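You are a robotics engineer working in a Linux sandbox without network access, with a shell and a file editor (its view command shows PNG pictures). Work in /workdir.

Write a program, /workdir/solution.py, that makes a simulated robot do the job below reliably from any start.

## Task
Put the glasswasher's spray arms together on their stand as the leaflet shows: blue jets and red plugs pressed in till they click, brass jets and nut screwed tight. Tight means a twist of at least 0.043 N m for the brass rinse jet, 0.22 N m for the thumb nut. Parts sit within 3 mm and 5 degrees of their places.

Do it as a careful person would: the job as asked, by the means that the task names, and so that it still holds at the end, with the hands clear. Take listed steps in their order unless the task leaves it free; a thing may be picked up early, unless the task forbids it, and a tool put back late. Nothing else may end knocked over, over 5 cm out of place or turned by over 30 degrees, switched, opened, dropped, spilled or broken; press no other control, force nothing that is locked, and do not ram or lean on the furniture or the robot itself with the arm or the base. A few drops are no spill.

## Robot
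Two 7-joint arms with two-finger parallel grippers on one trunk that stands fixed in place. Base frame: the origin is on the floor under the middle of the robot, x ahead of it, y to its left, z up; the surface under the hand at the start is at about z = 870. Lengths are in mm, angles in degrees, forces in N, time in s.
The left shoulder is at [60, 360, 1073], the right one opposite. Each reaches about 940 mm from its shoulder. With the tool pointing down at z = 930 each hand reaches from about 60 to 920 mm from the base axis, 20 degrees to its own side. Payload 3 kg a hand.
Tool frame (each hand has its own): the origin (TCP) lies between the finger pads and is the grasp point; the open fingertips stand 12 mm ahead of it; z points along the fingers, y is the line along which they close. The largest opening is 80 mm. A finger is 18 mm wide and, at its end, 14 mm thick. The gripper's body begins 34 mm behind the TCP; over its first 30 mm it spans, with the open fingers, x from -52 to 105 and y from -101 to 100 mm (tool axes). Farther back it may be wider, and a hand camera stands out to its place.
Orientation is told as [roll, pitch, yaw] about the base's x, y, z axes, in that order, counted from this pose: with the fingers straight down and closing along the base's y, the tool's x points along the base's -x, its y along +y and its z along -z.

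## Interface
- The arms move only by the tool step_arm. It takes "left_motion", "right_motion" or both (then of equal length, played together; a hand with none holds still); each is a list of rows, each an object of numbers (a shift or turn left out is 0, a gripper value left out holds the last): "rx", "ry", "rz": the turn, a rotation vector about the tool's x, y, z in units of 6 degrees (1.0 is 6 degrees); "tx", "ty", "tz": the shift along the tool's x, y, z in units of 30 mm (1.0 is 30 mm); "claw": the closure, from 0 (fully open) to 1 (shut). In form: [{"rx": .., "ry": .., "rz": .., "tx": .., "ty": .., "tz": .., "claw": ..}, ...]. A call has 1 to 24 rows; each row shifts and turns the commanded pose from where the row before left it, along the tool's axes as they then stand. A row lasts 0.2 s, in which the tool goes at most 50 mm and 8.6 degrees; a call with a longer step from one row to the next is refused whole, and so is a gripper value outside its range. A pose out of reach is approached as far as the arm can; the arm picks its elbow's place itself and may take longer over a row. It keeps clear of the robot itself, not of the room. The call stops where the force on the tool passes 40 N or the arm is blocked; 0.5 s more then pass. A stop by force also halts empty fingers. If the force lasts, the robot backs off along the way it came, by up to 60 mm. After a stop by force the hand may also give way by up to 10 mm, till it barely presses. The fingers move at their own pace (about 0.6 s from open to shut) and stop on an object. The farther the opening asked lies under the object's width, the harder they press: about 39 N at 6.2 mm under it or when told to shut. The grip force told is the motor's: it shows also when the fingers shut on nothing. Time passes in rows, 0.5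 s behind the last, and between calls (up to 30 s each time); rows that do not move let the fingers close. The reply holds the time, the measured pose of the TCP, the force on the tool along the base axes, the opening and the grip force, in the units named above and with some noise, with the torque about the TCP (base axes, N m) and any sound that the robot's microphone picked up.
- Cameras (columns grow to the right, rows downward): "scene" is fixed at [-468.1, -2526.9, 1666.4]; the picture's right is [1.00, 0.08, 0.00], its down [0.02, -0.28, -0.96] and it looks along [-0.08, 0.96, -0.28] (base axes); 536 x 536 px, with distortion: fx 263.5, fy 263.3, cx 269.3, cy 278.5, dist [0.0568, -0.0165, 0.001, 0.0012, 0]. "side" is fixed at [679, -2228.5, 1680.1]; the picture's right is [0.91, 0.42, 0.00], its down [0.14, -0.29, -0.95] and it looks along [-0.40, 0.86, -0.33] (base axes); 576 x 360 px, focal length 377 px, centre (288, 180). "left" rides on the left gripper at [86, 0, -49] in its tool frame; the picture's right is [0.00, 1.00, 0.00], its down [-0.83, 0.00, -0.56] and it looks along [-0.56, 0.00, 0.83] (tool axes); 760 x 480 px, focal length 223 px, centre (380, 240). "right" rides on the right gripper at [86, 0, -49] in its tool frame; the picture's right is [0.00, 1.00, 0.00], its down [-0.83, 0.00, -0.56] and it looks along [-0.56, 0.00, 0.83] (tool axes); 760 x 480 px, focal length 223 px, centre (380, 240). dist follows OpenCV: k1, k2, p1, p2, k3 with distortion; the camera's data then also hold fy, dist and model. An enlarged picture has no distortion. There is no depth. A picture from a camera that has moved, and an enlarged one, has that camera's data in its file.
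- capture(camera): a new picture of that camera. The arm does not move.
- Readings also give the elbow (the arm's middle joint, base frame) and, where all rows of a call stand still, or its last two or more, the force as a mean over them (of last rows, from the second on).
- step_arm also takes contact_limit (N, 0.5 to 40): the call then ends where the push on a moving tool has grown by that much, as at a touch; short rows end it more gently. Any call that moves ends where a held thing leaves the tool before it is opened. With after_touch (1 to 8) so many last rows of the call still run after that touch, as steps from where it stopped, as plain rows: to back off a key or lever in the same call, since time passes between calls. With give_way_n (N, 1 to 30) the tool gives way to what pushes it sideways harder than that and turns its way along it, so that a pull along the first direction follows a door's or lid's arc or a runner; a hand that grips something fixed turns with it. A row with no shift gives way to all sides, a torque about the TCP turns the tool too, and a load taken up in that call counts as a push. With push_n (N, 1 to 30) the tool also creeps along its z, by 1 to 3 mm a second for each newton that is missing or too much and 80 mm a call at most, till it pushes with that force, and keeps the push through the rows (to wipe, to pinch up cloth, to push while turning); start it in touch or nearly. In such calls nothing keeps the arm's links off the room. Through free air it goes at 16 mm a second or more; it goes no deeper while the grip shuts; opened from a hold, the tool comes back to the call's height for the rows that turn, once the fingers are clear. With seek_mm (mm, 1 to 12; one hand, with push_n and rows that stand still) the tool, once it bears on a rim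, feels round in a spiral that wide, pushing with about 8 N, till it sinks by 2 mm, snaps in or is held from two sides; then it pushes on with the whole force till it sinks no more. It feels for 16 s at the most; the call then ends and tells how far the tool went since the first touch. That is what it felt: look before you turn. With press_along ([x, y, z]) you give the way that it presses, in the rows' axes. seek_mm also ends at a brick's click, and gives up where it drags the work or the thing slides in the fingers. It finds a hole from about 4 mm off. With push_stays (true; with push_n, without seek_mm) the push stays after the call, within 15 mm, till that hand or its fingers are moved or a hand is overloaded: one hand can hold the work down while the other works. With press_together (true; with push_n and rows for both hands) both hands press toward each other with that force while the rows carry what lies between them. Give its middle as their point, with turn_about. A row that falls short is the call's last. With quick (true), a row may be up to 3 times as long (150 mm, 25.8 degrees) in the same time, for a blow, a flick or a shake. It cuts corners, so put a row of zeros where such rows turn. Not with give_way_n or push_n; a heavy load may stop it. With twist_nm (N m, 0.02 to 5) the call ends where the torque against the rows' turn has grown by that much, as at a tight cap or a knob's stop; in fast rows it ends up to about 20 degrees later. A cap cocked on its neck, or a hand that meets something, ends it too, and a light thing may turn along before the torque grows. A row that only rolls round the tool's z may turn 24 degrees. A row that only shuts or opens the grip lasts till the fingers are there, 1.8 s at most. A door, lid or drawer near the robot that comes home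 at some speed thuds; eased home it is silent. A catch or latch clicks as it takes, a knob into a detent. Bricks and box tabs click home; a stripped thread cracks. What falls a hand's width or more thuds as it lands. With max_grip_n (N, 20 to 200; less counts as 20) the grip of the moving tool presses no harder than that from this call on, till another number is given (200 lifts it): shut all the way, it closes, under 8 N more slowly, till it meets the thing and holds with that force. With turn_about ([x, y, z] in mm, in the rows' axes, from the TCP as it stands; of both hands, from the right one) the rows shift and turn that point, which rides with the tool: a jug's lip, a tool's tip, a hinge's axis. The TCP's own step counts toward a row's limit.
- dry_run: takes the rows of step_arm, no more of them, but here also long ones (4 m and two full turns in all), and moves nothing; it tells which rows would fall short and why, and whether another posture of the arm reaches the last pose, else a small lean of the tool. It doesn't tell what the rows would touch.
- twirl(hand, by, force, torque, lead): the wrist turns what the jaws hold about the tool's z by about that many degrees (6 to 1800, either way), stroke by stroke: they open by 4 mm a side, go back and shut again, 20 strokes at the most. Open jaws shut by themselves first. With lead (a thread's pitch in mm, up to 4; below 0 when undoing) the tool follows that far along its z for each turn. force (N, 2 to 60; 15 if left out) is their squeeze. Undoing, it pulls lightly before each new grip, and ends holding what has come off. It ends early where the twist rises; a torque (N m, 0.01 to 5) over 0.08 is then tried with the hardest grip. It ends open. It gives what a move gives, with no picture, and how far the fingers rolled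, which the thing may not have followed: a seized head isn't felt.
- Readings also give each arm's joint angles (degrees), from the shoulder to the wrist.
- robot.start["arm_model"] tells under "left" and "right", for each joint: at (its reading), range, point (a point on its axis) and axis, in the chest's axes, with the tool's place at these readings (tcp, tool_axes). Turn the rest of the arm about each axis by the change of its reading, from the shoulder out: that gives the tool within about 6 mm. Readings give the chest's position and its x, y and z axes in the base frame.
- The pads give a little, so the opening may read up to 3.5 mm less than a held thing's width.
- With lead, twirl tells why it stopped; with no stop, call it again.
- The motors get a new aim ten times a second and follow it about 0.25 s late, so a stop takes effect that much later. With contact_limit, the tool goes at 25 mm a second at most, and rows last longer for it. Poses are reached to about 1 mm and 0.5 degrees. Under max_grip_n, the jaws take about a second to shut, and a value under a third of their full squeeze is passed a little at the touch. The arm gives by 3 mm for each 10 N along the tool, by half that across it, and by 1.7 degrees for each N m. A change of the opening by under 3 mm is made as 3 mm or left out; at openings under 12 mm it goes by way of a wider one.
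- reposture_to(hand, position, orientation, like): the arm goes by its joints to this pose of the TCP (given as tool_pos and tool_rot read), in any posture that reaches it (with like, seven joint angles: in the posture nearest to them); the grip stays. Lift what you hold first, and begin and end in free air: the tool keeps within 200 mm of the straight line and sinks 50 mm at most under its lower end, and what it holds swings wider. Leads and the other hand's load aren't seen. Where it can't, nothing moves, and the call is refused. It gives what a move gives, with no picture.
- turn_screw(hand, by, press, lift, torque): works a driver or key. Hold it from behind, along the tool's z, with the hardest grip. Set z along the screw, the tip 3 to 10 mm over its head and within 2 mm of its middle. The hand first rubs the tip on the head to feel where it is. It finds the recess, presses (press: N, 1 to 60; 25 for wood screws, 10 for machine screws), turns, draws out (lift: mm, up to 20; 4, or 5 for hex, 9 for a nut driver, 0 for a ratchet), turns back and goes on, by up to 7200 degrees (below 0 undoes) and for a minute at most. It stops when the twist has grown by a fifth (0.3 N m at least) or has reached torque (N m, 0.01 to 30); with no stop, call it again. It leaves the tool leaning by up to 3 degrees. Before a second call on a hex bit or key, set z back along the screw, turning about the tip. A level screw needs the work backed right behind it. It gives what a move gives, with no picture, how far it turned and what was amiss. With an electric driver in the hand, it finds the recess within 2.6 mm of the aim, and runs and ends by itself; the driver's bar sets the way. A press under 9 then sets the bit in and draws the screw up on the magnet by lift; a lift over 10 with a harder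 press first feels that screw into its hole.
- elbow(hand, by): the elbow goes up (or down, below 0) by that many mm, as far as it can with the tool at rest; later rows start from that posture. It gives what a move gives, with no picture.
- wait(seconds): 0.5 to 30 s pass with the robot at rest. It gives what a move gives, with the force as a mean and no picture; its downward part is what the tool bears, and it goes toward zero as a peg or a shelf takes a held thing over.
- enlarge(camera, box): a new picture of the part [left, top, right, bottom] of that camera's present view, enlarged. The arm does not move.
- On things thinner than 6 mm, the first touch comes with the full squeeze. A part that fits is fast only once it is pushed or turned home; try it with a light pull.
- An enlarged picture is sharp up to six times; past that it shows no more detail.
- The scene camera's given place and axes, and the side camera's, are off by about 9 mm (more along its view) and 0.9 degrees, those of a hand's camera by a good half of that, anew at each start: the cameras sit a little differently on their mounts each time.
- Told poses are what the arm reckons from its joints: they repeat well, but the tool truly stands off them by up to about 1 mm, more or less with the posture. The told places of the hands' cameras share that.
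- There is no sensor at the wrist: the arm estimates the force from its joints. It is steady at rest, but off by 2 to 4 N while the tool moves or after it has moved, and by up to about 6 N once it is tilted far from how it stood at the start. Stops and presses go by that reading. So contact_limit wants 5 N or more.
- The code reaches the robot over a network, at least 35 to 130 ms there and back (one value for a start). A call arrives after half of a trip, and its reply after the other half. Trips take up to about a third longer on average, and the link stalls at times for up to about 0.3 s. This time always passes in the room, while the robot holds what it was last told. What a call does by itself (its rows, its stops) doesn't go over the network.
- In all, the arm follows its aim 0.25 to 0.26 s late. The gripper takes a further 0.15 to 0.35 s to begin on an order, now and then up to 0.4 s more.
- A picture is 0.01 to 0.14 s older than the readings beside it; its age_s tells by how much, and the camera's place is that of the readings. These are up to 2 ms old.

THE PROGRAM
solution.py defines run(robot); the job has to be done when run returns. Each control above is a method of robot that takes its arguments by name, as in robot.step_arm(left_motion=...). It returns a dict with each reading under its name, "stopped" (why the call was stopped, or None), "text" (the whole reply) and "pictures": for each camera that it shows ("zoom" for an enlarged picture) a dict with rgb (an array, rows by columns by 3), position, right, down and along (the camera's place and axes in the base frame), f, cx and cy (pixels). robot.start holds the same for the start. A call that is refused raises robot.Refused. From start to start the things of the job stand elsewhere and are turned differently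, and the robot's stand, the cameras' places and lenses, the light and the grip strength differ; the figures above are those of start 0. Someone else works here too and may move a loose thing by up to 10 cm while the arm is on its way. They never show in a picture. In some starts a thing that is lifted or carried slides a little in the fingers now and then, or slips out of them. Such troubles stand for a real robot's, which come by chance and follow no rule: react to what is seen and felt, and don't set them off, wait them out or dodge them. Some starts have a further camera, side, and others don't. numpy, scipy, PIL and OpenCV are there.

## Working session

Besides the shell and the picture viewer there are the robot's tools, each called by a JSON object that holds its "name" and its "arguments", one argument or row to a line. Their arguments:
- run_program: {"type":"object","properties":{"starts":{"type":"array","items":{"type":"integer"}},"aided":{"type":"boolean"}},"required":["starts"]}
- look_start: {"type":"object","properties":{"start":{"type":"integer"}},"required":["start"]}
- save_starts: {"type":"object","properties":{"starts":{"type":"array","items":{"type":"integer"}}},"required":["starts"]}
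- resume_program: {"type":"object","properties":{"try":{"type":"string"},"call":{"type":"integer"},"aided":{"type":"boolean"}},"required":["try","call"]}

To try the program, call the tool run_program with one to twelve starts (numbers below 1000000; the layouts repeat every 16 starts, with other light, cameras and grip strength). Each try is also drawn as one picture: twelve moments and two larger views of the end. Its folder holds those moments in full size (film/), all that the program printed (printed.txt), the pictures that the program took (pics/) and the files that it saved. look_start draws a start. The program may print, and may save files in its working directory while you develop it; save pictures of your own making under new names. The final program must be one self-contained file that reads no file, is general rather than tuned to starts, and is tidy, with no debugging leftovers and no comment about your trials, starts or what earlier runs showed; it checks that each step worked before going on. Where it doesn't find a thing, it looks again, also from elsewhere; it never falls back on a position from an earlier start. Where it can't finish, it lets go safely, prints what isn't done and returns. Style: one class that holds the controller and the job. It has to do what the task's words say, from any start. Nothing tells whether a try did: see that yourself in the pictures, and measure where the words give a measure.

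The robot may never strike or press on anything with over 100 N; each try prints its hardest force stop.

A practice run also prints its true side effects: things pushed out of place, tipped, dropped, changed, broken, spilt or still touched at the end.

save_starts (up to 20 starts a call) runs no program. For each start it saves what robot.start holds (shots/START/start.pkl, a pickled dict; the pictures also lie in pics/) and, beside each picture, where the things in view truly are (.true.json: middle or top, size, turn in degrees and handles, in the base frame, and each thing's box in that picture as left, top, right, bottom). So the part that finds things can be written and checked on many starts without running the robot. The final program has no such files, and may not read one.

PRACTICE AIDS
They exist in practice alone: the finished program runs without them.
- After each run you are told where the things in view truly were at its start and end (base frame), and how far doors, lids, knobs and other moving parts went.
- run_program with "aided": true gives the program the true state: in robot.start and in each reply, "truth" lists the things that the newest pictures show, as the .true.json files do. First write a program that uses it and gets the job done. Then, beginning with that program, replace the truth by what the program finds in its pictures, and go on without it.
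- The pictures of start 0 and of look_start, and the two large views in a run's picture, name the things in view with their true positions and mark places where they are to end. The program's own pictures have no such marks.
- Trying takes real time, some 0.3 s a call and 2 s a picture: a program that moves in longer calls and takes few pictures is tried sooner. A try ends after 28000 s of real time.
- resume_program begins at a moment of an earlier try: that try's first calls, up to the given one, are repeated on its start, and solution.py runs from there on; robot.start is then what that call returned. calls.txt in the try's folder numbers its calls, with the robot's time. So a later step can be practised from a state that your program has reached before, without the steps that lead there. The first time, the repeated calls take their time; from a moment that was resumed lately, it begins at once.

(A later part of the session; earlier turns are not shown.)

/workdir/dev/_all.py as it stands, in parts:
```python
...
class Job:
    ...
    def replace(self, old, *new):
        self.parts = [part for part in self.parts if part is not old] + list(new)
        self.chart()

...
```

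```bash
cd /workdir; cat dev/mk2.sh dev/rec.py dev/full.py dev/lib.py; ls; ls dev my | head -150
```

```text
cd /workdir; cat src/[a-z]_*.py dev/rec.py dev/$1.py > solution.py; python -m py_compile solution.py && wc -l solution.py


import pickle, time, traceback
np.set_printoptions(precision=2, suppress=True, linewidth=170)
class Recorder:
    def __init__(s, robot):
        s.r = robot; s.start = robot.start; s.Refused = robot.Refused; s.f = open('log.pkl', 'wb'); s.n = 0; s.put('start', {}, robot.start)
    def put(s, name, args, reply):
        r = {k: v for k, v in reply.items() if k != 'pictures'}
        if name in ('start', 'enlarge', 'capture'):
            r['pictures'] = {c: {**p, 'rgb': cv2.imencode('.png', p['rgb'], [cv2.IMWRITE_PNG_COMPRESSION, 1])[1]} for c, p in reply['pictures'].items() if c in ('left', 'right', 'zoom')}
        pickle.dump((name, args, r), s.f); s.f.flush()
    def __getattr__(s, name):
        def call(**k):
            s.n += 1
            try: o = getattr(s.r, name)(**k)
            except s.Refused as e:
                s.put('refused', k, {'text': str(e)}); raise
            s.put(name, k, o); return o
        return call
T0 = time.time()
def watch(j):
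    def rel(p): return np.r_[np.array(p[:3]) - j.stand, p[3:]].round(1).tolist()
    def say(*a): print(f"[{j.robot.n} {j.readings['time_s']:.0f}s]", *a, flush=True)
    def wrap_method(name, before=None, after=None):
        f = getattr(j, name)
        def g(*a, **k):
            if before: before(*a, **k)
            o = f(*a, **k)
            if after: after(o, *a, **k)
            return o
        setattr(j, name, g)
    D = lambda p: f'{p.kind.name} {rel(middle(p))} t{tilt(p.frame):.0f} h{heading(p.frame[:3, 2 * (p.kind not in ARMS)]):.0f} s{p.score:.2f}'
    wrap_method('pick', lambda g: say('PICK', D(g.part), g.hand, rel(g.pose), f'o{g.opening:.0f} c{g.cost:.0f}', g.onward.__name__), lambda o, g: say('  got', rel(j.pose(g.hand)), f'w{j.held.width:.1f}', j.held.square))
    wrap_method('look_at_loose', None, lambda o, *a: say('  seen', D(o)))
    H = lambda: f'{position(j.held).round(1).tolist()} p{upright_pitch(j.held):.1f} y{np.degrees(j.held.frame[1, 2]):.1f}'
    def held_before(): j._h = H()
    wrap_method('look_at_held', held_before, lambda o: say('  held', j._h, '->', H(), f's{LAST[0]:.2f}'))
    wrap_method('put_in', lambda p: say('IN', p.socket, rel(p.pose), f'lack{p.lack:.1f}'))
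    wrap_method('put_down', lambda: say('DOWN'))
    wrap_method('look_at_seat', None, lambda o, h, k, s: say('  seat', rel(o[1][:3, 3]), f't{tilt(o[1]):.1f} h{heading(o[1][:3, 0]):.1f} s{LAST[0]:.2f}'))
    wrap_method('lower', None, lambda o, h, g, *a: say('  lower', f'{o:.1f}', np.round(j.pose(h) - g, 1)[:2].tolist(), j.readings[h + '_force'], 'STOP' if j.readings['stopped'] else ''))
    wrap_method('measure_gap', None, lambda o, h: say('  gap', f'{o:.2f} t{tilt(j.pending.frame):.1f} s{LAST[0]:.2f}'))
    wrap_method('press', None, lambda o, *a: say('  press', a[0], o))
    wrap_method('screw', None, lambda o, *a: say('  screw', a[0], o))
    wrap_method('turn_arm', lambda k, t: say('TURN', k.name, round(float(t), 1)))
    wrap_method('inspect', None, lambda o: say('  inspect', (j.stand - j.bench).round(1), [f'{heading(j.mounted(k).frame[:3, 0]):.1f}/{tilt(j.mounted(k).frame):.1f}' for k in ARMS if k in j.done], f's{LAST[0]:.2f}'))
    wrap_method('survey', None, lambda o, *a: say('SURVEY', j.stand.round(1), 'missing', [k.name for k in LEAFLET_ORDER if len(j.loose(k)) < j.to_find(k)]))
    wrap_method('unwind', lambda h: say('  unwind', h))
    def cmd(o, name, **k):
        if name == 'twirl': say('  twirl', o.get('fingers rolled'), o.get('strokes'), o['stopped'], o.get('heard', ''))
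        elif o.get('heard') and 'snap' not in str(o['heard']) or o.get('stopped') and 'contact_limit' not in k: say('  !!', name, o.get('heard'), o.get('stopped'))
    wrap_method('command', None, cmd)
    def snap(*a):
        pickle.dump((j.robot.n, {k: v for k, v in vars(j).items() if k in STATE}), SNAPS); SNAPS.flush()
    wrap_method('advance', snap)
STATE = 'yaws mounts whites bench stand leaflet calibrated finished parts held pending done dead_ends phantoms'.split()
LAST = [0]; _refit = refit
def refit(*a, **k):
    o = _refit(*a, **k); LAST[0] = o.score; return o
class _P(pickle.Pickler):
    def persistent_id(s, o):
        return next((k.name for k in LEAFLET_ORDER if k is o), None) if isinstance(o, Record) else None
def run(robot):
    global SNAPS
    SNAPS = open('snaps.pkl', 'wb')
    import io
    def dump(o, f):
        if f is SNAPS: _P(f).dump(o)
        else: _dump(o, f)
    _dump = pickle.dump; pickle.dump = dump
    j = Job(Recorder(robot)); watch(j)
    try: j.run()
    except Exception: traceback.print_exc(file=__import__('sys').stdout)
    print('time', j.readings['time_s'], 'real', round(time.time() - T0), 'calls', j.robot.n)
import sys,pickle,glob,time,json
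sys.path.insert(0,'/workdir/dev')
_src=''.join(open(f).read() for f in sorted(glob.glob('/workdir/src/[a-z]_*.py')))
open('/workdir/dev/_all.py','w').write(_src)
exec(compile(_src,'/workdir/dev/_all.py','exec'))
np.set_printoptions(precision=2, suppress=True, linewidth=170)
def tile(ims,cols,sc=1,name='/workdir/my/v.png',flip=True):
    ims=[cv2.resize(np.ascontiguousarray(i[::-1,::-1] if flip else i),None,fx=sc,fy=sc,interpolation=cv2.INTER_AREA) for i in ims]
    while len(ims)%cols: ims.append(0*ims[0])
    cv2.imwrite(name,np.vstack([np.hstack(ims[i:i+cols]) for i in range(0,len(ims),cols)]))
def dots(im,uv,col=(0,255,255),r=10):
    for a in uv:
        if abs(a).max()<5000: cv2.circle(im,tuple(np.round(a*16).astype(int)),r,col,-1,cv2.LINE_AA,4)
    return im
def bgr(view): return np.ascontiguousarray(np.clip((view.soft/16)**2,0,255).astype(np.uint8)[:,:,::-1])
def overlay(seen,values,im=None,col=(0,255,255),r=10):
    im=bgr(seen.view) if im is None else im; e=edges_of(seen,values)
    return dots(im,image_edges(seen.view,e,seen.place(values))[0],col,r) if len(e) else im
def readlog(d):
    out=[]
    with open(d+'/log.pkl','rb') as f:
        while True:
            try: out.append(pickle.load(f))
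            except EOFError: return out
def decode(r):
    r=dict(r)
    if 'pictures' in r: r['pictures']={c:{**p,'rgb':cv2.imdecode(p['rgb'],1)} for c,p in r['pictures'].items()}
    return r
class EndOfLog(Exception): pass
class Replay:
    class Refused(Exception): pass
    def __init__(s,d): s.log=readlog(d); s.start=decode(s.log[0][2]); s.n=0
    def __getattr__(s,name):
        def call(**k):
            s.n+=1
            if s.n>=len(s.log): raise EndOfLog('end')
            nm,a,r=s.log[s.n]
            if nm=='refused': raise s.Refused(r['text'])
            if nm!=name: raise EndOfLog(f'diverged at {s.n}: {nm} vs {name}')
            return decode(r)
        return call
__pycache__
dev
my
pics
runs
shots
solution.py
src
start0
dev:
_all.py
base.py
cache.py
d1.py
data.py
e1.py
e2.py
e3.py
e4.py
e5.py
e6.py
e7.py
fit0.py
full.py
lib.py
mk.sh
mk2.sh
mont.py
rec.py
sim.py
t1.py
t10.py
t11.py
t12.py
t13.py
t14.py
t15.py
t16.py
t17.py
t18.py
t19.py
t2.py
t20.py
t21.py
t22.py
t23.py
t3.py
t4.py
t5.py
t6.py
t7.py
t8.py
t9.py
truth.py
vis0.py

my:
cal.pkl
crops.pkl
layouts.png
o1.txt
o2.txt
parts0.pkl
parts1.pkl
parts10.pkl
parts11.pkl
parts12.pkl
parts13.pkl
parts14.pkl
parts15.pkl
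parts2.pkl
parts3.pkl
parts4.pkl
parts5.pkl
parts6.pkl
parts7.pkl
parts8.pkl
parts9.pkl
res0.pkl
res1.pkl
src_backup1
starts0.png
starts1.png
starts2.png
starts3.png
survey3.png
v.png
v0.png
v2.png
v3.png
v8.png
va.png
vb.png
vc.png
```

```bash
cd /workdir; python - <<'E'
import re
s=open('dev/full.py').read()
s=s.replace("""print(f"[{j.robot.n} {j.readings['time_s']:.0f}s]", *a, flush=True)""","""_print(f"[{j.robot.n} {j.readings['time_s']:.0f}s]", *a, file=TRACE, flush=True)""")
s=s.replace("T0 = time.time()\n","""T0 = time.time()
_print = print
TRACE = None
def print(*a, **k):
    _print(*a, **k); _print('****', *a, file=TRACE, flush=True)
""")
s=s.replace("    global SNAPS\n","    global SNAPS, TRACE\n    TRACE = open('trace.txt', 'w')\n")
open('dev/full.py','w').write(s)
E
sh dev/mk2.sh full
```

```text
1720 solution.py
```

{"name": "run_program", "arguments": {
  "starts": [0,1,2,3]
}}

```text
start 0: the program ran to its end; ended at 1426 s after 688 calls; force stops 0; side effects: none; picture: runs/020_start0/film.png
truly, at the start (base frame, mm): thrust ring middle [710.0, -100.0, 891.0], turned -90.0 degrees; wide wash arm middle [846.0, 256.0, 889.0], turned -82.0 degrees; spacer sleeve middle [710.0, -165.0, 889.0], turned -90.0 degrees; narrow rinse arm middle [840.0, -155.0, 887.0], turned -90.0 degrees; spindle washer middle [710.0, -225.0, 888.0], turned -90.0 degrees; push-in jet middle [643.0, 241.0, 885.0], turned 26.0 degrees; push-in jet middle [633.0, 287.0, 885.0], turned 180.0 degrees; push-in jet middle [758.0, 161.0, 885.0], turned -103.0 degrees; push-in jet middle [640.0, 184.0, 885.0], turned 179.0 degrees; push-in jet middle [608.0, 220.0, 879.0], turned -159.0 degrees; push-in jet middle [794.0, 54.0, 885.0], turned 173.0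 degrees; flush plug middle [715.0, 325.0, 889.0], turned -90.0 degrees; flush plug middle [770.0, 325.0, 889.0], turned -90.0 degrees; brass rinse jet middle [863.0, 14.0, 885.0], turned -146.0 degrees; brass rinse jet middle [929.0, -193.0, 877.0], turned -35.0 degrees; brass rinse jet middle [622.0, -242.0, 885.0], turned -81.0 degrees
truly, at the end (base frame, mm): thrust ring middle [705.0, 25.0, 922.0], turned -59.0 degrees; wide wash arm middle [705.0, 25.0, 937.0], turned -91.0 degrees; spacer sleeve middle [705.0, 25.0, 959.0], turned -106.0 degrees; narrow rinse arm middle [705.0, 25.0, 980.0], turned -90.0 degrees; spindle washer middle [710.0, -225.0, 888.0], turned -90.0 degrees; push-in jet middle [704.0, -21.0, 953.0], turned -69.0 degrees; push-in jet middle [706.0, 71.0, 953.0], turned 177.0 degrees; push-in jet middle [704.0, -81.0, 953.0], turned -172.0 degrees; push-in jet middle [706.0, 101.0, 953.0], turned 39.0 degrees; push-in jet middle [707.0, 131.0, 953.0], turned -4.0 degrees; push-in jet middle [704.0, -51.0, 953.0], turned -155.0 degrees; flush plug middle [703.0, -112.0, 951.0], turned -115.0 degrees; flush plug middle [707.0, 162.0, 951.0], turned -109.0 degrees; brass rinse jet middle [860.0, 19.0, 886.0], turned 126.0 degrees; brass rinse jet middle [705.0, 158.0, 991.0], turned 111.0 degrees; brass rinse jet middle [705.0, -36.0, 994.0], turned 50.0 degrees
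Setback: the right hand was stopped: stopped in row 3 (right hand): the held thing left the tool; the commanded pose is now the measured one.
Setback: the right hand did not get through: stopped in row 15 (right hand): the held thing left the tool; the commanded pose is now the measured one.
Setback: no brass jet is to be reached.
Setback: no brass jet is to be reached.
Setback: no brass jet is to be reached.
Setback: no brass jet is to be reached.
Setback: no brass jet is to be reached.
Setback: no brass jet is to be reached.
Setback: no brass jet is to be reached.
Setback: no brass jet is to be reached.
Not done: 1 x brass jet, 1 x washer, 1 x thumb nut, setting the arms crosswise.
time 1425.7 real 1969 calls 688

start 1: the program ran to its end; ended at 470 s after 263 calls; force stops 0; side effects: none; picture: runs/020_start1/film.png
truly, at the start (base frame, mm): thrust ring middle [660.0, -200.0, 891.0], turned -90.0 degrees; wide wash arm middle [790.0, 105.0, 889.0], turned -90.0 degrees; spacer sleeve middle [660.0, -265.0, 889.0], turned -90.0 degrees; narrow rinse arm middle [790.0, -255.0, 887.0], turned -90.0 degrees; spindle washer middle [660.0, -325.0, 888.0], turned -90.0 degrees; push-in jet middle [597.0, 82.0, 886.0], turned -64.0 degrees; push-in jet middle [687.0, 166.0, 885.0], turned 169.0 degrees; push-in jet middle [667.0, 23.0, 885.0], turned -166.0 degrees; push-in jet middle [603.0, 141.0, 885.0], turned -179.0 degrees; push-in jet middle [582.0, 217.0, 885.0], turned -173.0 degrees; push-in jet middle [716.0, 28.0, 885.0], turned -122.0 degrees; flush plug middle [665.0, 225.0, 889.0], turned -90.0 degrees; flush plug middle [720.0, 225.0, 889.0], turned -90.0 degrees; brass rinse jet middle [848.0, -272.0, 877.0], turned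 104.0 degrees; brass rinse jet middle [739.0, -216.0, 885.0], turned 99.0 degrees; brass rinse jet middle [543.0, -223.0, 878.0], turned -175.0 degrees
truly, at the end (base frame, mm): thrust ring middle [655.0, -75.0, 922.0], turned -73.0 degrees; wide wash arm middle [655.0, -75.0, 937.0], turned -88.0 degrees; spacer sleeve middle [660.0, -265.0, 889.0], turned -90.0 degrees; narrow rinse arm middle [790.0, -255.0, 887.0], turned -90.0 degrees; spindle washer middle [660.0, -325.0, 888.0], turned -90.0 degrees; push-in jet middle [652.0, 1.0, 953.0], turned 25.0 degrees; push-in jet middle [687.0, 166.0, 885.0], turned 169.0 degrees; push-in jet middle [654.0, -118.0, 957.0], turned -70.0 degrees; push-in jet middle [496.0, 136.0, 877.0], turned 31.0 degrees; push-in jet middle [653.0, -29.0, 953.0], turned 52.0 degrees; push-in jet middle [716.0, 28.0, 885.0], turned -122.0 degrees; flush plug middle [665.0, 225.0, 889.0], turned -90.0 degrees; flush plug middle [720.0, 225.0, 889.0], turned -90.0 degrees; brass rinse jet middle [848.0, -272.0, 877.0], turned 104.0 degrees; brass rinse jet middle [739.0, -216.0, 885.0], turned 99.0 degrees; brass rinse jet middle [543.0, -223.0, 878.0], turned -175.0 degrees
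Setback: the wide arm is not as it was.
Setback: the blue jet does not show in its place.
Setback: the blue jet does not show in its place.
Setback: the blue jet does not show in its place.
Setback: the wide arm is not as it was.
Setback: the wide arm is not as it was.
Setback: the wide arm is not as it was.
Setback: the wide arm is not as it was.
Setback: the wide arm is not as it was.
Not done: 4 x blue jet, 2 x red plug, 1 x green sleeve, 1 x narrow arm, 4 x brass jet, 1 x washer, 1 x thumb nut, setting the arms crosswise.
time 469.7 real 659 calls 263

start 2: the program ran to its end; ended at 1910 s after 820 calls; force stops 0; side effects: none; picture: runs/020_start2/film.png
truly, at the start (base frame, mm): thrust ring middle [660.0, -150.0, 891.0], turned -90.0 degrees; wide wash arm middle [790.0, 155.0, 889.0], turned -90.0 degrees; spacer sleeve middle [644.0, -207.0, 889.0], turned -23.0 degrees; narrow rinse arm middle [790.0, -205.0, 887.0], turned -90.0 degrees; spindle washer middle [660.0, -275.0, 888.0], turned -90.0 degrees; push-in jet middle [627.0, 264.0, 885.0], turned 174.0 degrees; push-in jet middle [695.0, 200.0, 885.0], turned -161.0 degrees; push-in jet middle [697.0, 100.0, 885.0], turned 56.0 degrees; push-in jet middle [619.0, 133.0, 885.0], turned 111.0 degrees; push-in jet middle [579.0, 160.0, 885.0], turned -76.0 degrees; push-in jet middle [744.0, -17.0, 885.0], turned -121.0 degrees; flush plug middle [665.0, 275.0, 889.0], turned -90.0 degrees; flush plug middle [720.0, 275.0, 889.0], turned -90.0 degrees; brass rinse jet middle [750.0, -258.0, 885.0], turned 162.0 degrees; brass rinse jet middle [738.0, -158.0, 885.0], turned 30.0 degrees; brass rinse jet middle [720.0, -270.0, 891.0], turned -90.0 degrees
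truly, at the end (base frame, mm): thrust ring middle [655.0, -26.0, 922.0], turned -86.0 degrees; wide wash arm middle [655.0, -25.0, 937.0], turned -94.0 degrees; spacer sleeve middle [644.0, -207.0, 889.0], turned -23.0 degrees; narrow rinse arm middle [790.0, -205.0, 887.0], turned -90.0 degrees; spindle washer middle [660.0, -275.0, 888.0], turned -90.0 degrees; push-in jet middle [659.0, 20.0, 953.0], turned 118.0 degrees; push-in jet middle [663.0, 80.0, 953.0], turned 160.0 degrees; push-in jet middle [699.0, 95.0, 886.0], turned -75.0 degrees; push-in jet middle [649.0, -101.0, 953.0], turned -100.0 degrees; push-in jet middle [652.0, -71.0, 953.0], turned -107.0 degrees; push-in jet middle [661.0, 50.0, 953.0], turned 77.0 degrees; flush plug middle [665.0, 275.0, 889.0], turned -90.0 degrees; flush plug middle [720.0, 275.0, 889.0], turned -90.0 degrees; brass rinse jet middle [748.0, -264.0, 886.0], turned -107.0 degrees; brass rinse jet middle [741.0, -164.0, 886.0], turned -62.0 degrees; brass rinse jet middle [720.0, -270.0, 891.0], turned -90.0 degrees
Setback: the blue jet is not where it was.
Setback: the blue jet is not where it was.
Setback: the blue jet is not where it was.
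Setback: no blue jet is to be seen.
Setback: no blue jet is to be seen.
Setback: no blue jet is to be seen.
Setback: no blue jet is to be seen.
Setback: no blue jet is to be seen.
Not done: 1 x blue jet, 2 x red plug, 1 x green sleeve, 1 x narrow arm, 4 x brass jet, 1 x washer, 1 x thumb nut, setting the arms crosswise.
time 1910.4 real 2755 calls 820

start 3: the program ran to its end; ended at 499 s after 253 calls; force stops 0; side effects: arm jet is still touched; picture: runs/020_start3/film.png
truly, at the start (base frame, mm): thrust ring middle [710.0, -200.0, 891.0], turned -90.0 degrees; wide wash arm middle [832.0, 61.0, 889.0], turned 90.0 degrees; spacer sleeve middle [727.0, -253.0, 889.0], turned 178.0 degrees; narrow rinse arm middle [840.0, -255.0, 887.0], turned -90.0 degrees; spindle washer middle [710.0, -325.0, 888.0], turned -90.0 degrees; push-in jet middle [657.0, 130.0, 885.0], turned -166.0 degrees; push-in jet middle [660.0, 60.0, 886.0], turned -101.0 degrees; push-in jet middle [715.0, 90.0, 891.0], turned -90.0 degrees; push-in jet middle [618.0, 61.0, 886.0], turned 142.0 degrees; push-in jet middle [623.0, 245.0, 885.0], turned 163.0 degrees; push-in jet middle [747.0, 16.0, 885.0], turned -128.0 degrees; flush plug middle [715.0, 225.0, 889.0], turned -90.0 degrees; flush plug middle [770.0, 225.0, 889.0], turned -90.0 degrees; brass rinse jet middle [770.0, -240.0, 891.0], turned -90.0 degrees; brass rinse jet middle [881.0, -274.0, 885.0], turned 96.0 degrees; brass rinse jet middle [882.0, -322.0, 885.0], turned 87.0 degrees
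truly, at the end (base frame, mm): thrust ring middle [705.0, -76.0, 922.0], turned -110.0 degrees; wide wash arm middle [705.0, -75.0, 937.0], turned 89.0 degrees; spacer sleeve middle [727.0, -253.0, 889.0], turned 178.0 degrees; narrow rinse arm middle [840.0, -255.0, 887.0], turned -90.0 degrees; spindle washer middle [710.0, -325.0, 888.0], turned -90.0 degrees; push-in jet middle [657.0, 130.0, 885.0], turned -166.0 degrees; push-in jet middle [381.0, -430.0, 1158.0], turned 147.0 degrees; push-in jet middle [706.0, -29.0, 953.0], turned -84.0 degrees; push-in jet middle [618.0, 61.0, 886.0], turned 142.0 degrees; push-in jet middle [706.0, 1.0, 953.0], turned 121.0 degrees; push-in jet middle [543.0, -213.0, 877.0], turned 120.0 degrees; flush plug middle [715.0, 225.0, 889.0], turned -90.0 degrees; flush plug middle [770.0, 225.0, 889.0], turned -90.0 degrees; brass rinse jet middle [770.0, -240.0, 891.0], turned -90.0 degrees; brass rinse jet middle [881.0, -274.0, 885.0], turned 96.0 degrees; brass rinse jet middle [882.0, -322.0, 885.0], turned 87.0 degrees
Setback: the blue jet is not where it was.
Setback: there is no place to put the blue jet down.
Setback: there is no place to put the blue jet down.
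Setback: there is no place to put the blue jet down.
Setback: there is no place to put the blue jet down.
Setback: there is no place to put the blue jet down.
Setback: there is no place to put the blue jet down.
Setback: there is no place to put the blue jet down.
Setback: there is no place to put the blue jet down.
While withdrawing: there is no place to put the blue jet down.
Not done: 4 x blue jet, 2 x red plug, 1 x green sleeve, 1 x narrow arm, 4 x brass jet, 1 x washer, 1 x thumb nut, setting the arms crosswise.
time 499.3 real 697 calls 253
```

```bash
cd /workdir; ls runs/020_start0; cat runs/020_start0/trace.txt
```

```text
calls.txt
film
film.png
log.pkl
pics
printed.txt
snaps.pkl
solution.py
trace.txt
[38 57s] SURVEY [705.1  24.7 878.2] missing []
[38 57s] PICK white ring [4.7, -125.4, 13.2] t1 h-65 s0.88 right [4.7, -125.4, 16.2, -5.0, 30.0] o46 c4 placing
[42 85s]   seen white ring [4.8, -125.0, 13.2] t0 h-71 s0.80
[44 89s]   lower -0.2 [0.3, -0.3] [-1.3, 2.8, 0.5] 
[46 92s]   got [5.2, -125.1, 41.7, -5.2, 27.9] w36.3 True
[46 92s] IN 0 [0.1, 0.1, 96.6, -5.2, 49.9] lack50.4
[49 95s]   held [0.8, 0.0, 7.2] p-5.2 y-0.0 -> [1.1, -0.0, 7.5] p-5.2 y-0.1 s0.54
[50 95s]   seat [-0.2, -0.3, 40.3] t0.0 h0.0 s0.67
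[52 99s]   lower 0.0 [-0.3, 0.0] [-0.1, 0.6, 0.9] 
[55 102s]   seat [-0.4, -0.0, 40.4] t0.1 h0.0 s0.66
[55 102s]   gap -0.07 t0.3 s0.81
[55 102s] PICK wide arm [141.0, 230.8, 11.3] t0 h98 s0.57 left [141.0, 230.8, 17.6, -20.0, -61.7] o56 c4 placing
[61 119s]   seen wide arm [141.1, 232.1, 11.1] t0 h98 s0.58
[63 123s]   lower 1.0 [0.1, -0.1] [-0.6, 0.0, 1.9] 
[65 126s]   got [140.7, 231.9, 42.4, -20.1, -61.7] w46.3 True
[65 126s] IN 0 [-0.0, 0.1, 95.9, -20.1, -70.0] lack31.1
[68 129s]   held [6.0, -0.0, 16.8] p-20.1 y0.0 -> [5.7, 0.1, 17.2] p-20.0 y-0.1 s0.46
[69 129s]   seat [0.1, 0.2, 47.8] t0.1 h-0.0 s0.59
[71 134s]   lower -0.7 [-0.4, -0.3] [-0.2, 0.9, -1.3] 
[74 137s]   seat [-0.0, 0.3, 47.7] t0.1 h-0.0 s0.31
[74 137s]   gap 0.05 t0.4 s0.63
[74 137s] PICK blue jet [-70.2, 262.4, 7.5] t90 h-20 s0.65 left [-71.4, 262.9, 15.5, 0.0, -20.2] o25 c13 staging
[78 147s]   seen blue jet [-72.9, 257.5, 7.6] t90 h-20 s0.79
[80 152s]   lower 0.4 [-0.5, 0.3] [-1.0, -0.5, 1.7] 
[82 155s]   got [-74.0, 258.0, 41.5, 0.3, -20.0] w15.0 True
[82 155s] DOWN
[86 161s]   lower -0.5 [0.2, -0.2] [-0.3, 1.0, 2.6] 
[88 164s] PICK blue jet [-161.2, 66.3, -1.0] t90 h-45 s0.79 left [-155.8, 60.8, 8.4, 50.0, -45.0] o25 c11 placing
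[92 173s]   seen blue jet [-160.5, 67.1, -0.3] t90 h-45 s0.74
[94 179s]   lower -0.5 [0.5, -0.4] [1.3, 5.0, 0.8] 
[96 181s]   got [-154.5, 61.2, 33.0, 50.2, -45.1] w14.7 True
[96 181s] IN 45.5 [-4.2, 53.5, 85.0, -39.9, -60.0] lack0.6
[99 185s]   held [2.3, -0.0, 16.0] p-39.9 y0.0 -> [1.9, -0.1, 16.0] p-39.7 y0.7 s0.57
[100 185s]   seat [0.3, 46.1, 70.7] t1.1 h89.7 s0.24
[102 189s]   lower 1.3 [-0.2, -0.6] [1.3, 0.7, 2.8] 
[108 195s]   seat [0.1, 46.3, 70.8] t0.4 h89.6 s0.61
[108 195s]   gap 1.39 t0.5 s0.75
[112 202s]   press left True
[116 204s]   seat [0.2, 46.0, 71.1] t0.3 h89.5 s0.63
[116 204s]   gap -0.12 t0.6 s0.77
[116 204s] PICK blue jet [-62.7, 216.5, 7.6] t90 h179 s0.68 right [-70.4, 216.6, 14.9, 55.0, 178.7] o25 c14 placing
[123 224s]   seen blue jet [-64.3, 221.5, 7.7] t90 h179 s0.63
[125 230s]   lower 0.9 [0.2, 1.0] [-3.8, -0.3, -1.1] 
[127 232s]   got [-71.9, 222.1, 40.3, 54.9, 178.7] w14.7 True
[127 232s] IN -45.5 [-4.7, -52.1, 86.1, -35.1, 60.0] lack1.7
[130 237s]   held [0.7, -0.0, 15.2] p-35.1 y0.0 -> [2.1, 0.0, 15.6] p-35.2 y0.1 s0.59
[131 237s]   seat [-0.4, -46.8, 71.5] t0.1 h89.8 s0.63
[133 241s]   lower 2.2 [0.5, 0.0] [0.2, -1.3, 2.1] 
[139 248s]   seat [-1.4, -45.5, 71.7] t0.3 h89.6 s0.64
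[139 248s]   gap 1.27 t0.2 s0.78
[143 254s]   press right True
[147 257s]   seat [-0.6, -46.6, 71.6] t0.3 h90.1 s0.64
[147 257s]   gap -0.15 t0.4 s0.76
[147 257s] PICK blue jet [90.3, 28.5, 7.5] t90 h3 s0.77 left [89.1, 28.5, 16.8, 10.0, -177.4] o25 c16 staging
[154 274s]   seen blue jet [90.2, 35.8, 7.7] t90 h2 s0.67
[156 279s]   lower 0.0 [-0.5, 0.1] [0.3, 1.8, 1.4] 
[158 282s]   got [88.8, 36.1, 42.4, 10.0, -177.2] w15.0 True
[158 282s] DOWN
[162 290s]   lower -0.7 [0.1, -0.0] [0.3, 1.7, 0.2] 
[164 293s] PICK blue jet [-167.4, 4.3, -1.2] t90 h120 s0.67 right [-171.2, 11.0, 7.3, 50.0, 120.0] o25 c12 placing
[171 310s]   seen blue jet [-168.2, 3.4, -0.4] t90 h120 s0.61
[173 315s]   lower 0.3 [-0.1, -0.1] [-2.1, 1.5, 0.5] 
[175 318s]   got [-172.2, 9.6, 32.7, 49.8, 120.1] w14.7 True
[175 318s] IN -75.5 [-4.5, -83.6, 87.1, -40.0, 60.0] lack3.0
[178 322s]   held [2.0, 0.0, 14.9] p-40.0 y-0.0 -> [2.7, 0.0, 15.0] p-39.5 y0.4 s0.58
[179 322s]   seat [-0.4, -76.5, 71.4] t0.1 h90.0 s0.59
[181 326s]   lower 0.4 [-0.2, -0.4] [-2.5, -2.4, -0.7] 
[187 332s]   seat [-1.9, -76.8, 71.6] t0.1 h89.0 s0.66
[187 332s]   gap 1.17 t0.2 s0.79
[191 339s]   press right True
[195 342s]   seat [-1.0, -76.0, 71.8] t0.1 h89.8 s0.66
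[195 342s]   gap -0.11 t0.3 s0.76
[195 342s] PICK blue jet [-64.6, 161.5, 7.6] t90 h51 s0.72 left [-65.4, 160.5, 17.4, -5.0, -38.9] o30 c16 staging
[202 357s]   seen blue jet [-69.6, 165.2, 7.6] t91 h51 s0.65
[204 362s]   lower -0.2 [0.2, 0.1] [0.1, 1.0, -0.4] 
[206 365s]   got [-70.0, 164.6, 40.9, -5.2, -39.5] w19.8 False
[206 365s] DOWN
[210 372s]   lower -0.4 [-0.3, -0.6] [-1.9, 1.6, 1.6] 
[212 374s] PICK blue jet [-161.8, -67.1, -0.9] t90 h45 s0.65 right [-156.3, -61.6, 7.6, 45.0, 45.1] o25 c14 placing
[218 388s]   seen blue jet [-165.5, -64.5, -0.4] t90 h46 s0.65
[220 393s]   lower 0.1 [0.7, -0.2] [0.9, 2.8, -0.4] 
[222 396s]   !! step_arm None stopped in row 3 (right hand): the held thing left the tool; the commanded pose is now the measured one
**** Setback: the right hand was stopped: stopped in row 3 (right hand): the held thing left the tool; the commanded pose is now the measured one.
[228 407s]   inspect [0. 0. 0.] ['89.5/0.7'] s0.55
[253 461s] SURVEY [705.1  24.7 878.2] missing []
[253 461s] PICK blue jet [-163.2, -62.0, -0.3] t90 h46 s0.85 left [-157.8, -56.4, 8.4, 50.0, 45.9] o25 c12 placing
[260 488s]   seen blue jet [-162.7, -61.0, -0.5] t90 h45 s0.69
[262 493s]   lower 0.2 [-0.7, 0.6] [-2.0, 1.8, 1.3] 
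[264 496s]   got [-157.9, -55.0, 32.4, 45.0, 45.7] w14.7 True
[264 496s] IN 75.5 [-4.0, 83.6, 86.3, -45.0, -60.0] lack2.8
[267 501s]   held [3.2, 0.0, 14.8] p-45.0 y-0.0 -> [3.8, 0.0, 15.1] p-44.9 y-0.1 s0.61
[268 501s]   seat [0.9, 75.8, 70.9] t0.1 h89.3 s0.42
[270 504s]   lower 0.1 [-0.0, -0.1] [-0.4, -1.5, 0.5] 
[276 511s]   seat [0.9, 76.5, 70.4] t0.6 h88.9 s0.54
[276 511s]   gap 1.52 t0.8 s0.76
[280 518s]   press left True
[284 520s]   seat [0.1, 76.5, 71.2] t0.3 h89.7 s0.62
[284 520s]   gap -0.00 t0.5 s0.69
[284 520s] PICK blue jet [-97.8, 195.8, 0.9] t114 h175 s0.40 left [-101.2, 196.1, 6.8, 15.0, -5.4] o25 c19 staging
[288 528s]   seen blue jet [-98.7, 195.5, 1.0] t114 h175 s0.62
[290 533s]   lower -0.3 [0.3, -0.3] [1.2, 1.2, 1.5] 
[292 536s]   got [-100.3, 195.8, 33.5, 15.2, -5.4] w15.0 True
[292 536s] DOWN
[296 542s]   lower -0.1 [-0.4, 0.7] [0.8, 3.0, -0.7] 
[298 545s] PICK blue jet [-167.9, 5.0, 0.5] t90 h120 s0.62 right [-171.8, 11.7, 7.3, 50.0, 119.9] o25 c13 placing
[304 560s]   seen blue jet [-168.6, 4.1, -0.5] t90 h120 s0.70
[306 565s]   lower 0.0 [0.2, -0.3] [-1.1, 1.3, 0.8] 
[308 567s]   got [-172.1, 10.3, 32.1, 50.0, 119.7] w14.7 True
[308 567s] IN -105.5 [-4.8, -111.3, 87.9, -40.0, 60.0] lack3.3
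[310 571s]   !! step_arm None stopped in row 15 (right hand): the held thing left the tool; the commanded pose is now the measured one
**** Setback: the right hand did not get through: stopped in row 15 (right hand): the held thing left the tool; the commanded pose is now the measured one.
[315 579s]   inspect [0. 0. 0.] ['89.4/0.6'] s0.55
[340 631s] SURVEY [705.1  24.7 878.2] missing []
[340 631s] PICK blue jet [-118.1, -86.1, -0.3] t90 h-101 s0.78 right [-117.9, -84.9, 7.5, 0.0, -10.6] o30 c16 staging
[345 650s]   seen blue jet [-118.4, -85.6, -0.5] t90 h-101 s0.48
[347 655s]   lower 0.8 [-0.7, -0.1] [-0.6, 1.0, 0.5] 
[349 658s]   got [-117.7, -84.8, 33.1, 0.2, -10.3] w19.8 False
[349 658s] DOWN
[354 666s]   lower 0.5 [0.6, 0.3] [0.8, 1.3, 0.4] 
[356 669s] PICK blue jet [-160.9, -3.3, 0.0] t90 h-45 s0.48 left [-155.4, -8.7, 7.7, 40.0, -45.0] o25 c15 placing
[362 681s]   seen blue jet [-162.0, -2.7, -0.3] t90 h-44 s0.70
[364 687s]   lower -0.5 [-0.6, 0.1] [-0.1, 3.6, 0.3] 
[366 689s]   got [-156.9, -7.4, 32.5, 39.9, -44.1] w15.0 True
[366 689s] DOWN
[370 696s]   lower -0.2 [-0.2, -0.2] [-1.4, 3.2, 2.2] 
[372 698s] PICK blue jet [-160.9, 207.3, -0.0] t90 h-30 s0.70 left [-154.2, 203.4, 7.6, 45.0, -29.9] o25 c13 placing
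[376 703s]   seen blue jet [-160.4, 208.2, -0.4] t90 h-30 s0.74
[378 709s]   lower 0.7 [0.2, -0.2] [-1.3, 5.1, 1.5] 
[380 711s]   got [-153.8, 204.3, 33.5, 45.0, -29.9] w14.7 True
[380 711s] IN 105.5 [-3.3, 113.1, 86.1, -44.9, -60.0] lack2.5
[383 715s]   held [3.1, 0.0, 15.4] p-44.9 y-0.0 -> [3.6, 0.0, 15.9] p-45.1 y-0.2 s0.60
[384 715s]   seat [0.6, 105.9, 70.8] t0.2 h89.6 s0.51
[386 719s]   lower -0.2 [0.0, -0.6] [0.7, -0.2, 0.6] 
[392 726s]   seat [0.3, 106.5, 71.1] t0.2 h89.6 s0.65
[392 726s]   gap 1.34 t0.5 s0.72
[396 733s]   press left True
[400 736s]   seat [0.8, 106.5, 71.0] t0.2 h89.3 s0.66
[400 736s]   gap -0.14 t0.6 s0.72
[400 736s] PICK blue jet [49.3, 132.6, 7.7] t90 h148 s0.72 left [50.4, 131.9, 18.2, 30.0, 57.7] o24 c19 staging
[404 742s]   seen blue jet [49.4, 132.9, 7.5] t90 h148 s0.63
[406 748s]   lower 0.6 [-0.2, 0.3] [-0.9, 0.3, -0.6] 
[408 750s]   got [50.2, 132.3, 43.8, 29.7, 57.7] w19.6 False
[408 750s] DOWN
[412 758s]   lower 0.0 [-0.4, 0.3] [1.1, 0.8, 0.4] 
[414 761s] PICK blue jet [-161.8, -66.2, -0.4] t90 h45 s0.63 right [-156.3, -60.7, 7.6, 45.0, 45.1] o25 c14 placing
[420 773s]   seen blue jet [-163.7, -65.3, -0.5] t90 h45 s0.75
[422 779s]   lower -0.7 [0.1, -0.4] [1.4, 2.2, 0.7] 
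[424 781s]   got [-157.8, -59.9, 32.4, 45.0, 45.3] w15.0 True
[424 781s] IN -105.5 [-1.7, -111.9, 87.3, -45.0, 90.0] lack2.7
[428 787s]   held [3.9, 0.0, 14.3] p-45.0 y-0.0 -> [4.1, 0.0, 12.9] p-44.8 y-0.4 s0.62
[429 787s]   seat [-1.6, -106.1, 71.5] t0.0 h89.3 s0.61
[431 790s]   lower 1.0 [0.3, -0.6] [0.5, -0.7, 0.0] 
[437 797s]   seat [-1.8, -107.4, 72.0] t0.1 h89.4 s0.66
[437 797s]   gap 1.17 t0.2 s0.82
[441 804s]   press right True
[445 807s]   seat [-2.0, -106.2, 71.9] t0.1 h89.3 s0.66
[445 807s]   gap -0.08 t0.7 s0.77
[445 807s] PICK red plug [66.0, 300.1, 13.4] t0 h-155 s0.75 left [66.0, 300.1, 22.0, 0.0, -16.1] o31 c4 placing
[451 818s]   seen red plug [65.1, 300.5, 13.6] t0 h22 s0.79
[453 823s]   lower -0.1 [0.1, 0.0] [0.3, 0.4, 1.8] 
[455 826s]   got [65.2, 300.9, 46.9, 0.4, -19.9] w20.6 True
[455 826s] IN 136 [1.1, 135.1, 85.2, 0.1, -39.9] lack0.1
[458 828s]   held [0.2, -0.0, 12.9] p0.1 y0.0 -> [0.1, -0.0, 13.2] p-0.1 y0.3 s0.72
[459 828s]   seat [1.9, 137.9, 70.4] t0.4 h89.0 s0.66
[461 832s]   lower -0.1 [-1.0, 0.1] [-3.2, 0.6, 0.4] 
[467 838s]   seat [1.9, 136.8, 69.7] t0.6 h89.1 s0.69
[467 838s]   gap 0.98 t0.6 s0.78
[472 846s]   press left True
[476 849s]   seat [1.9, 136.0, 70.1] t0.5 h89.1 s0.71
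[476 849s]   gap -0.28 t0.3 s0.81
[476 849s] PICK red plug [9.6, 298.7, 19.6] t1 h-130 s0.61 left [6.8, 299.7, 26.3, -15.0, -19.0] o31 c8 placing
[480 854s]   seen red plug [10.1, 300.6, 13.5] t0 h124 s0.70
[482 859s]   lower -0.0 [-0.2, 0.6] [0.4, -0.4, 1.3] 
[484 861s]   got [12.5, 299.4, 49.3, -15.2, -22.4] w20.9 True
[484 861s] IN -136 [-0.3, -138.2, 87.1, -15.2, -50.0] lack0.0
[487 866s]   held [6.8, -0.0, 13.8] p-15.2 y0.0 -> [6.5, 0.0, 14.0] p-15.4 y0.2 s0.68
[488 866s]   seat [-1.0, -136.5, 70.9] t0.5 h89.2 s0.67
[490 870s]   lower -0.4 [-0.3, 0.1] [-2.2, -1.1, 1.6] 
[498 883s]   seat [-1.7, -136.1, 71.2] t0.2 h89.4 s0.72
[498 883s]   gap 1.28 t0.1 s0.84
[502 891s]   press right True
[506 893s]   seat [-1.8, -136.0, 71.4] t0.1 h89.4 s0.70
[506 893s]   gap -0.21 t0.4 s0.85
[506 893s] PICK green sleeve [4.6, -191.1, 11.2] t0 h73 s1.07 right [4.6, -191.1, 18.1, -5.0, 51.2] o37 c2 placing
[510 898s]   seen green sleeve [4.2, -190.2, 11.1] t0 h-13 s1.07
[512 903s]   lower -0.1 [0.2, 0.4] [0.0, 0.5, -0.2] 
[514 905s]   got [4.0, -189.7, 43.6, -5.3, 56.4] w27.4 True
[514 905s] IN 0 [0.4, 0.3, 96.7, -5.4, 40.1] lack9.4
[517 908s]   held [2.2, 0.0, 17.9] p-5.4 y-0.0 -> [1.7, -0.1, 18.3] p-5.4 y0.2 s0.76
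[518 908s]   seat [-0.3, -0.2, 70.3] t0.1 h0.0 s0.60
[520 914s]   lower 1.0 [0.2, -0.6] [3.8, 2.8, 0.0] 
[523 916s]   seat [-0.2, -0.0, 70.4] t0.1 h0.0 s0.54
[523 916s]   gap -0.65 t0.2 s0.76
[523 916s] PICK narrow arm [134.9, -180.1, 8.0] t0 h90 s0.64 right [134.9, -180.1, 16.5, -25.0, 69.8] o44 c3 placing
[527 921s]   seen narrow arm [134.5, -179.9, 8.5] t0 h90 s0.56
[529 925s]   lower -0.0 [-0.3, -0.6] [-1.3, -0.4, -0.2] 
[531 928s]   got [133.9, -180.1, 42.7, -24.9, 70.3] w34.1 True
[531 928s] IN 0 [-0.3, -0.7, 108.7, -24.9, 70.3] lack0.0
[534 931s]   held [6.7, 0.0, 16.2] p-24.9 y-0.0 -> [7.5, -0.0, 16.4] p-25.1 y0.3 s0.57
[535 931s]   seat [-0.3, -0.2, 92.5] t0.0 h0.0 s0.61
[537 936s]   lower 1.0 [0.1, -0.2] [-1.3, 0.3, -2.9] 
[540 939s]   seat [-0.5, 0.1, 92.5] t0.1 h-0.0 s0.41
[540 939s]   gap 0.01 t0.7 s0.52
[540 939s] PICK brass jet [-180.2, -446.9, -0.5] t90 h-20 s0.64 right [-174.1, -449.1, 7.3, 50.0, -19.6] o25 c8 placing
[545 950s]   seen brass jet [-180.6, -446.8, -0.4] t90 h-20 s0.84
[547 955s]   lower 0.3 [0.1, 0.6] [3.9, 1.7, 0.1] 
[549 958s]   got [-174.4, -449.0, 32.4, 50.1, -20.0] w15.0 True
[549 958s] IN -62 [-5.5, -69.1, 125.4, -39.9, 60.0] lack0.0
[552 963s]   held [1.0, 0.0, 14.0] p-39.9 y-0.0 -> [-0.0, -0.0, 13.9] p-39.6 y0.2 s0.58
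[553 963s]   seat [-1.7, -62.4, 111.6] t0.3 h89.5 s0.54
[555 966s]   lower 0.4 [0.8, 0.0] [-2.1, -2.5, 1.6] 
[561 973s]   seat [-1.4, -62.0, 110.9] t0.1 h89.4 s0.68
[561 973s]   gap 3.90 t0.5 s0.83
[563 976s]   lower -0.7 [0.2, -0.0] [-0.8, 0.6, -0.1] 
[564 1038s]   twirl 1020.0 7 None 
[565 1061s]   twirl 42.0 2 the twist at the wrist rose to the torque asked for 
[566 1073s]   twirl 2.0 2 the twist at the wrist rose to the torque asked for 
[566 1073s]   screw right True
[570 1077s]   seat [-2.2, -62.1, 111.4] t0.2 h88.9 s0.63
[570 1077s]   gap 0.08 t0.5 s0.79
[570 1077s] PICK brass jet [57.9, -388.2, -0.3] t91 h90 s0.85 right [57.9, -389.2, 7.5, 0.0, 90.2] o25 c14 staging
[574 1084s]   seen brass jet [58.0, -386.8, -0.5] t90 h91 s0.83
[578 1092s]   lower 0.8 [0.6, -0.7] [-0.8, 1.5, 1.1] 
[580 1095s]   got [58.6, -388.2, 33.8, -0.3, 91.2] w14.7 True
[580 1095s] DOWN
[584 1102s]   lower 1.0 [0.3, 0.1] [0.4, 0.7, -1.1] 
[586 1105s] PICK brass jet [-161.2, -136.4, 0.5] t90 h45 s0.83 right [-155.5, -130.7, 7.7, 40.0, 45.0] o25 c12 placing
[590 1112s]   seen brass jet [-159.6, -139.6, -0.2] t90 h45 s0.86
[592 1117s]   lower -0.6 [-1.0, -0.3] [0.7, 1.7, 0.2] 
[594 1120s]   got [-154.2, -134.4, 32.2, 39.9, 44.9] w14.7 True
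[594 1120s] IN 62 [-2.3, 55.0, 126.9, -49.9, 69.8] lack0.1
[598 1125s]   held [4.7, -0.0, 13.4] p-49.9 y0.0 -> [3.6, -0.1, 13.6] p-50.2 y0.0 s0.60
[599 1125s]   seat [0.2, 61.7, 111.8] t0.2 h88.9 s0.55
[601 1129s]   lower -0.2 [0.8, -0.5] [-0.9, -2.9, -2.9] 
[609 1142s]   seat [0.9, 63.1, 110.1] t0.5 h89.0 s0.49
[609 1142s]   gap 3.79 t0.6 s0.74
[611 1146s]   lower -0.6 [0.2, 0.8] [0.2, -0.3, 1.1] 
[612 1216s]   twirl 1022.0 8 the twist at the wrist rose to the torque asked for 
[613 1228s]   twirl 2.0 2 the twist at the wrist rose to the torque asked for 
[613 1228s]   screw left True
[617 1234s]   seat [0.5, 62.7, 110.6] t0.3 h90.1 s0.52
[617 1234s]   gap 0.07 t0.7 s0.69
[617 1234s] PICK brass jet [224.6, -218.2, -0.5] t90 h-34 s0.94 right [223.8, -217.7, 7.6, 45.0, 176.4] o29 c31 staging
[624 1250s]   seen brass jet [223.1, -218.4, -0.3] t90 h-34 s0.83
[626 1255s]   lower 0.2 [0.1, -0.3] [-2.7, -0.7, 0.0] 
[628 1258s]   got [222.3, -218.1, 33.8, 45.3, 175.5] w17.1 False
[628 1258s] DOWN
[633 1268s]   lower 2.8 [0.1, 0.6] [-1.2, 2.2, 4.9] 
[635 1271s] PICK brass jet [-165.0, -4.4, 2.3] t90 h-92 s0.83 left [-165.2, -12.4, 7.3, 50.0, -91.5] o25 c9 placing
[641 1285s]   seen brass jet [-165.5, -10.8, -0.4] t90 h-89 s0.72
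[643 1290s]   lower 0.6 [0.7, -0.0] [1.0, 4.1, 0.2] 
[645 1293s]   got [-165.1, -18.1, 32.3, 50.1, -89.4] w15.0 True
[645 1293s] IN 132 [-3.8, 139.8, 124.9, -39.9, -60.0] lack0.0
[648 1297s]   held [1.1, 0.0, 14.1] p-39.9 y-0.0 -> [0.6, 0.0, 14.0] p-39.8 y-0.1 s0.60
[649 1297s]   seat [0.2, 132.6, 110.6] t0.3 h90.1 s0.49
[651 1300s]   lower 0.9 [0.0, -0.4] [0.2, -3.8, -0.2] 
[657 1307s]   seat [0.5, 132.8, 110.0] t0.4 h90.0 s0.63
[657 1307s]   gap 3.42 t1.2 s0.75
[659 1310s]   lower 1.1 [0.4, 0.4] [-1.6, -0.8, 0.1] 
[660 1380s]   twirl 1042.0 8 the twist at the wrist rose to the torque asked for 
[661 1392s]   twirl 2.0 2 the twist at the wrist rose to the torque asked for 
[661 1392s]   screw left True
[665 1398s]   seat [0.7, 133.2, 108.7] t0.9 h89.7 s0.62
[665 1398s]   gap -0.18 t1.2 s0.76
**** Setback: no brass jet is to be reached.
[668 1402s]   inspect [0. 0. 0.] ['89.0/0.5', '89.8/0.8'] s0.59
**** Setback: no brass jet is to be reached.
[671 1405s]   inspect [0. 0. 0.] ['88.9/0.4', '89.7/0.9'] s0.57
**** Setback: no brass jet is to be reached.
[674 1408s]   inspect [0. 0. 0.] ['88.9/0.4', '89.9/0.7'] s0.60
**** Setback: no brass jet is to be reached.
[677 1411s]   inspect [0. 0. 0.] ['88.9/0.3', '89.8/0.9'] s0.58
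**** Setback: no brass jet is to be reached.
[680 1414s]   inspect [0. 0. 0.] ['89.1/0.3', '89.9/0.7'] s0.57
**** Setback: no brass jet is to be reached.
[683 1417s]   inspect [0. 0. 0.] ['89.0/0.4', '89.8/0.8'] s0.57
**** Setback: no brass jet is to be reached.
[686 1420s]   inspect [0. 0. 0.] ['89.0/0.3', '89.9/0.7'] s0.56
**** Setback: no brass jet is to be reached.
**** Not done: 1 x brass jet, 1 x washer, 1 x thumb nut, setting the arms crosswise.
**** time 1425.7 real 1969 calls 688
```

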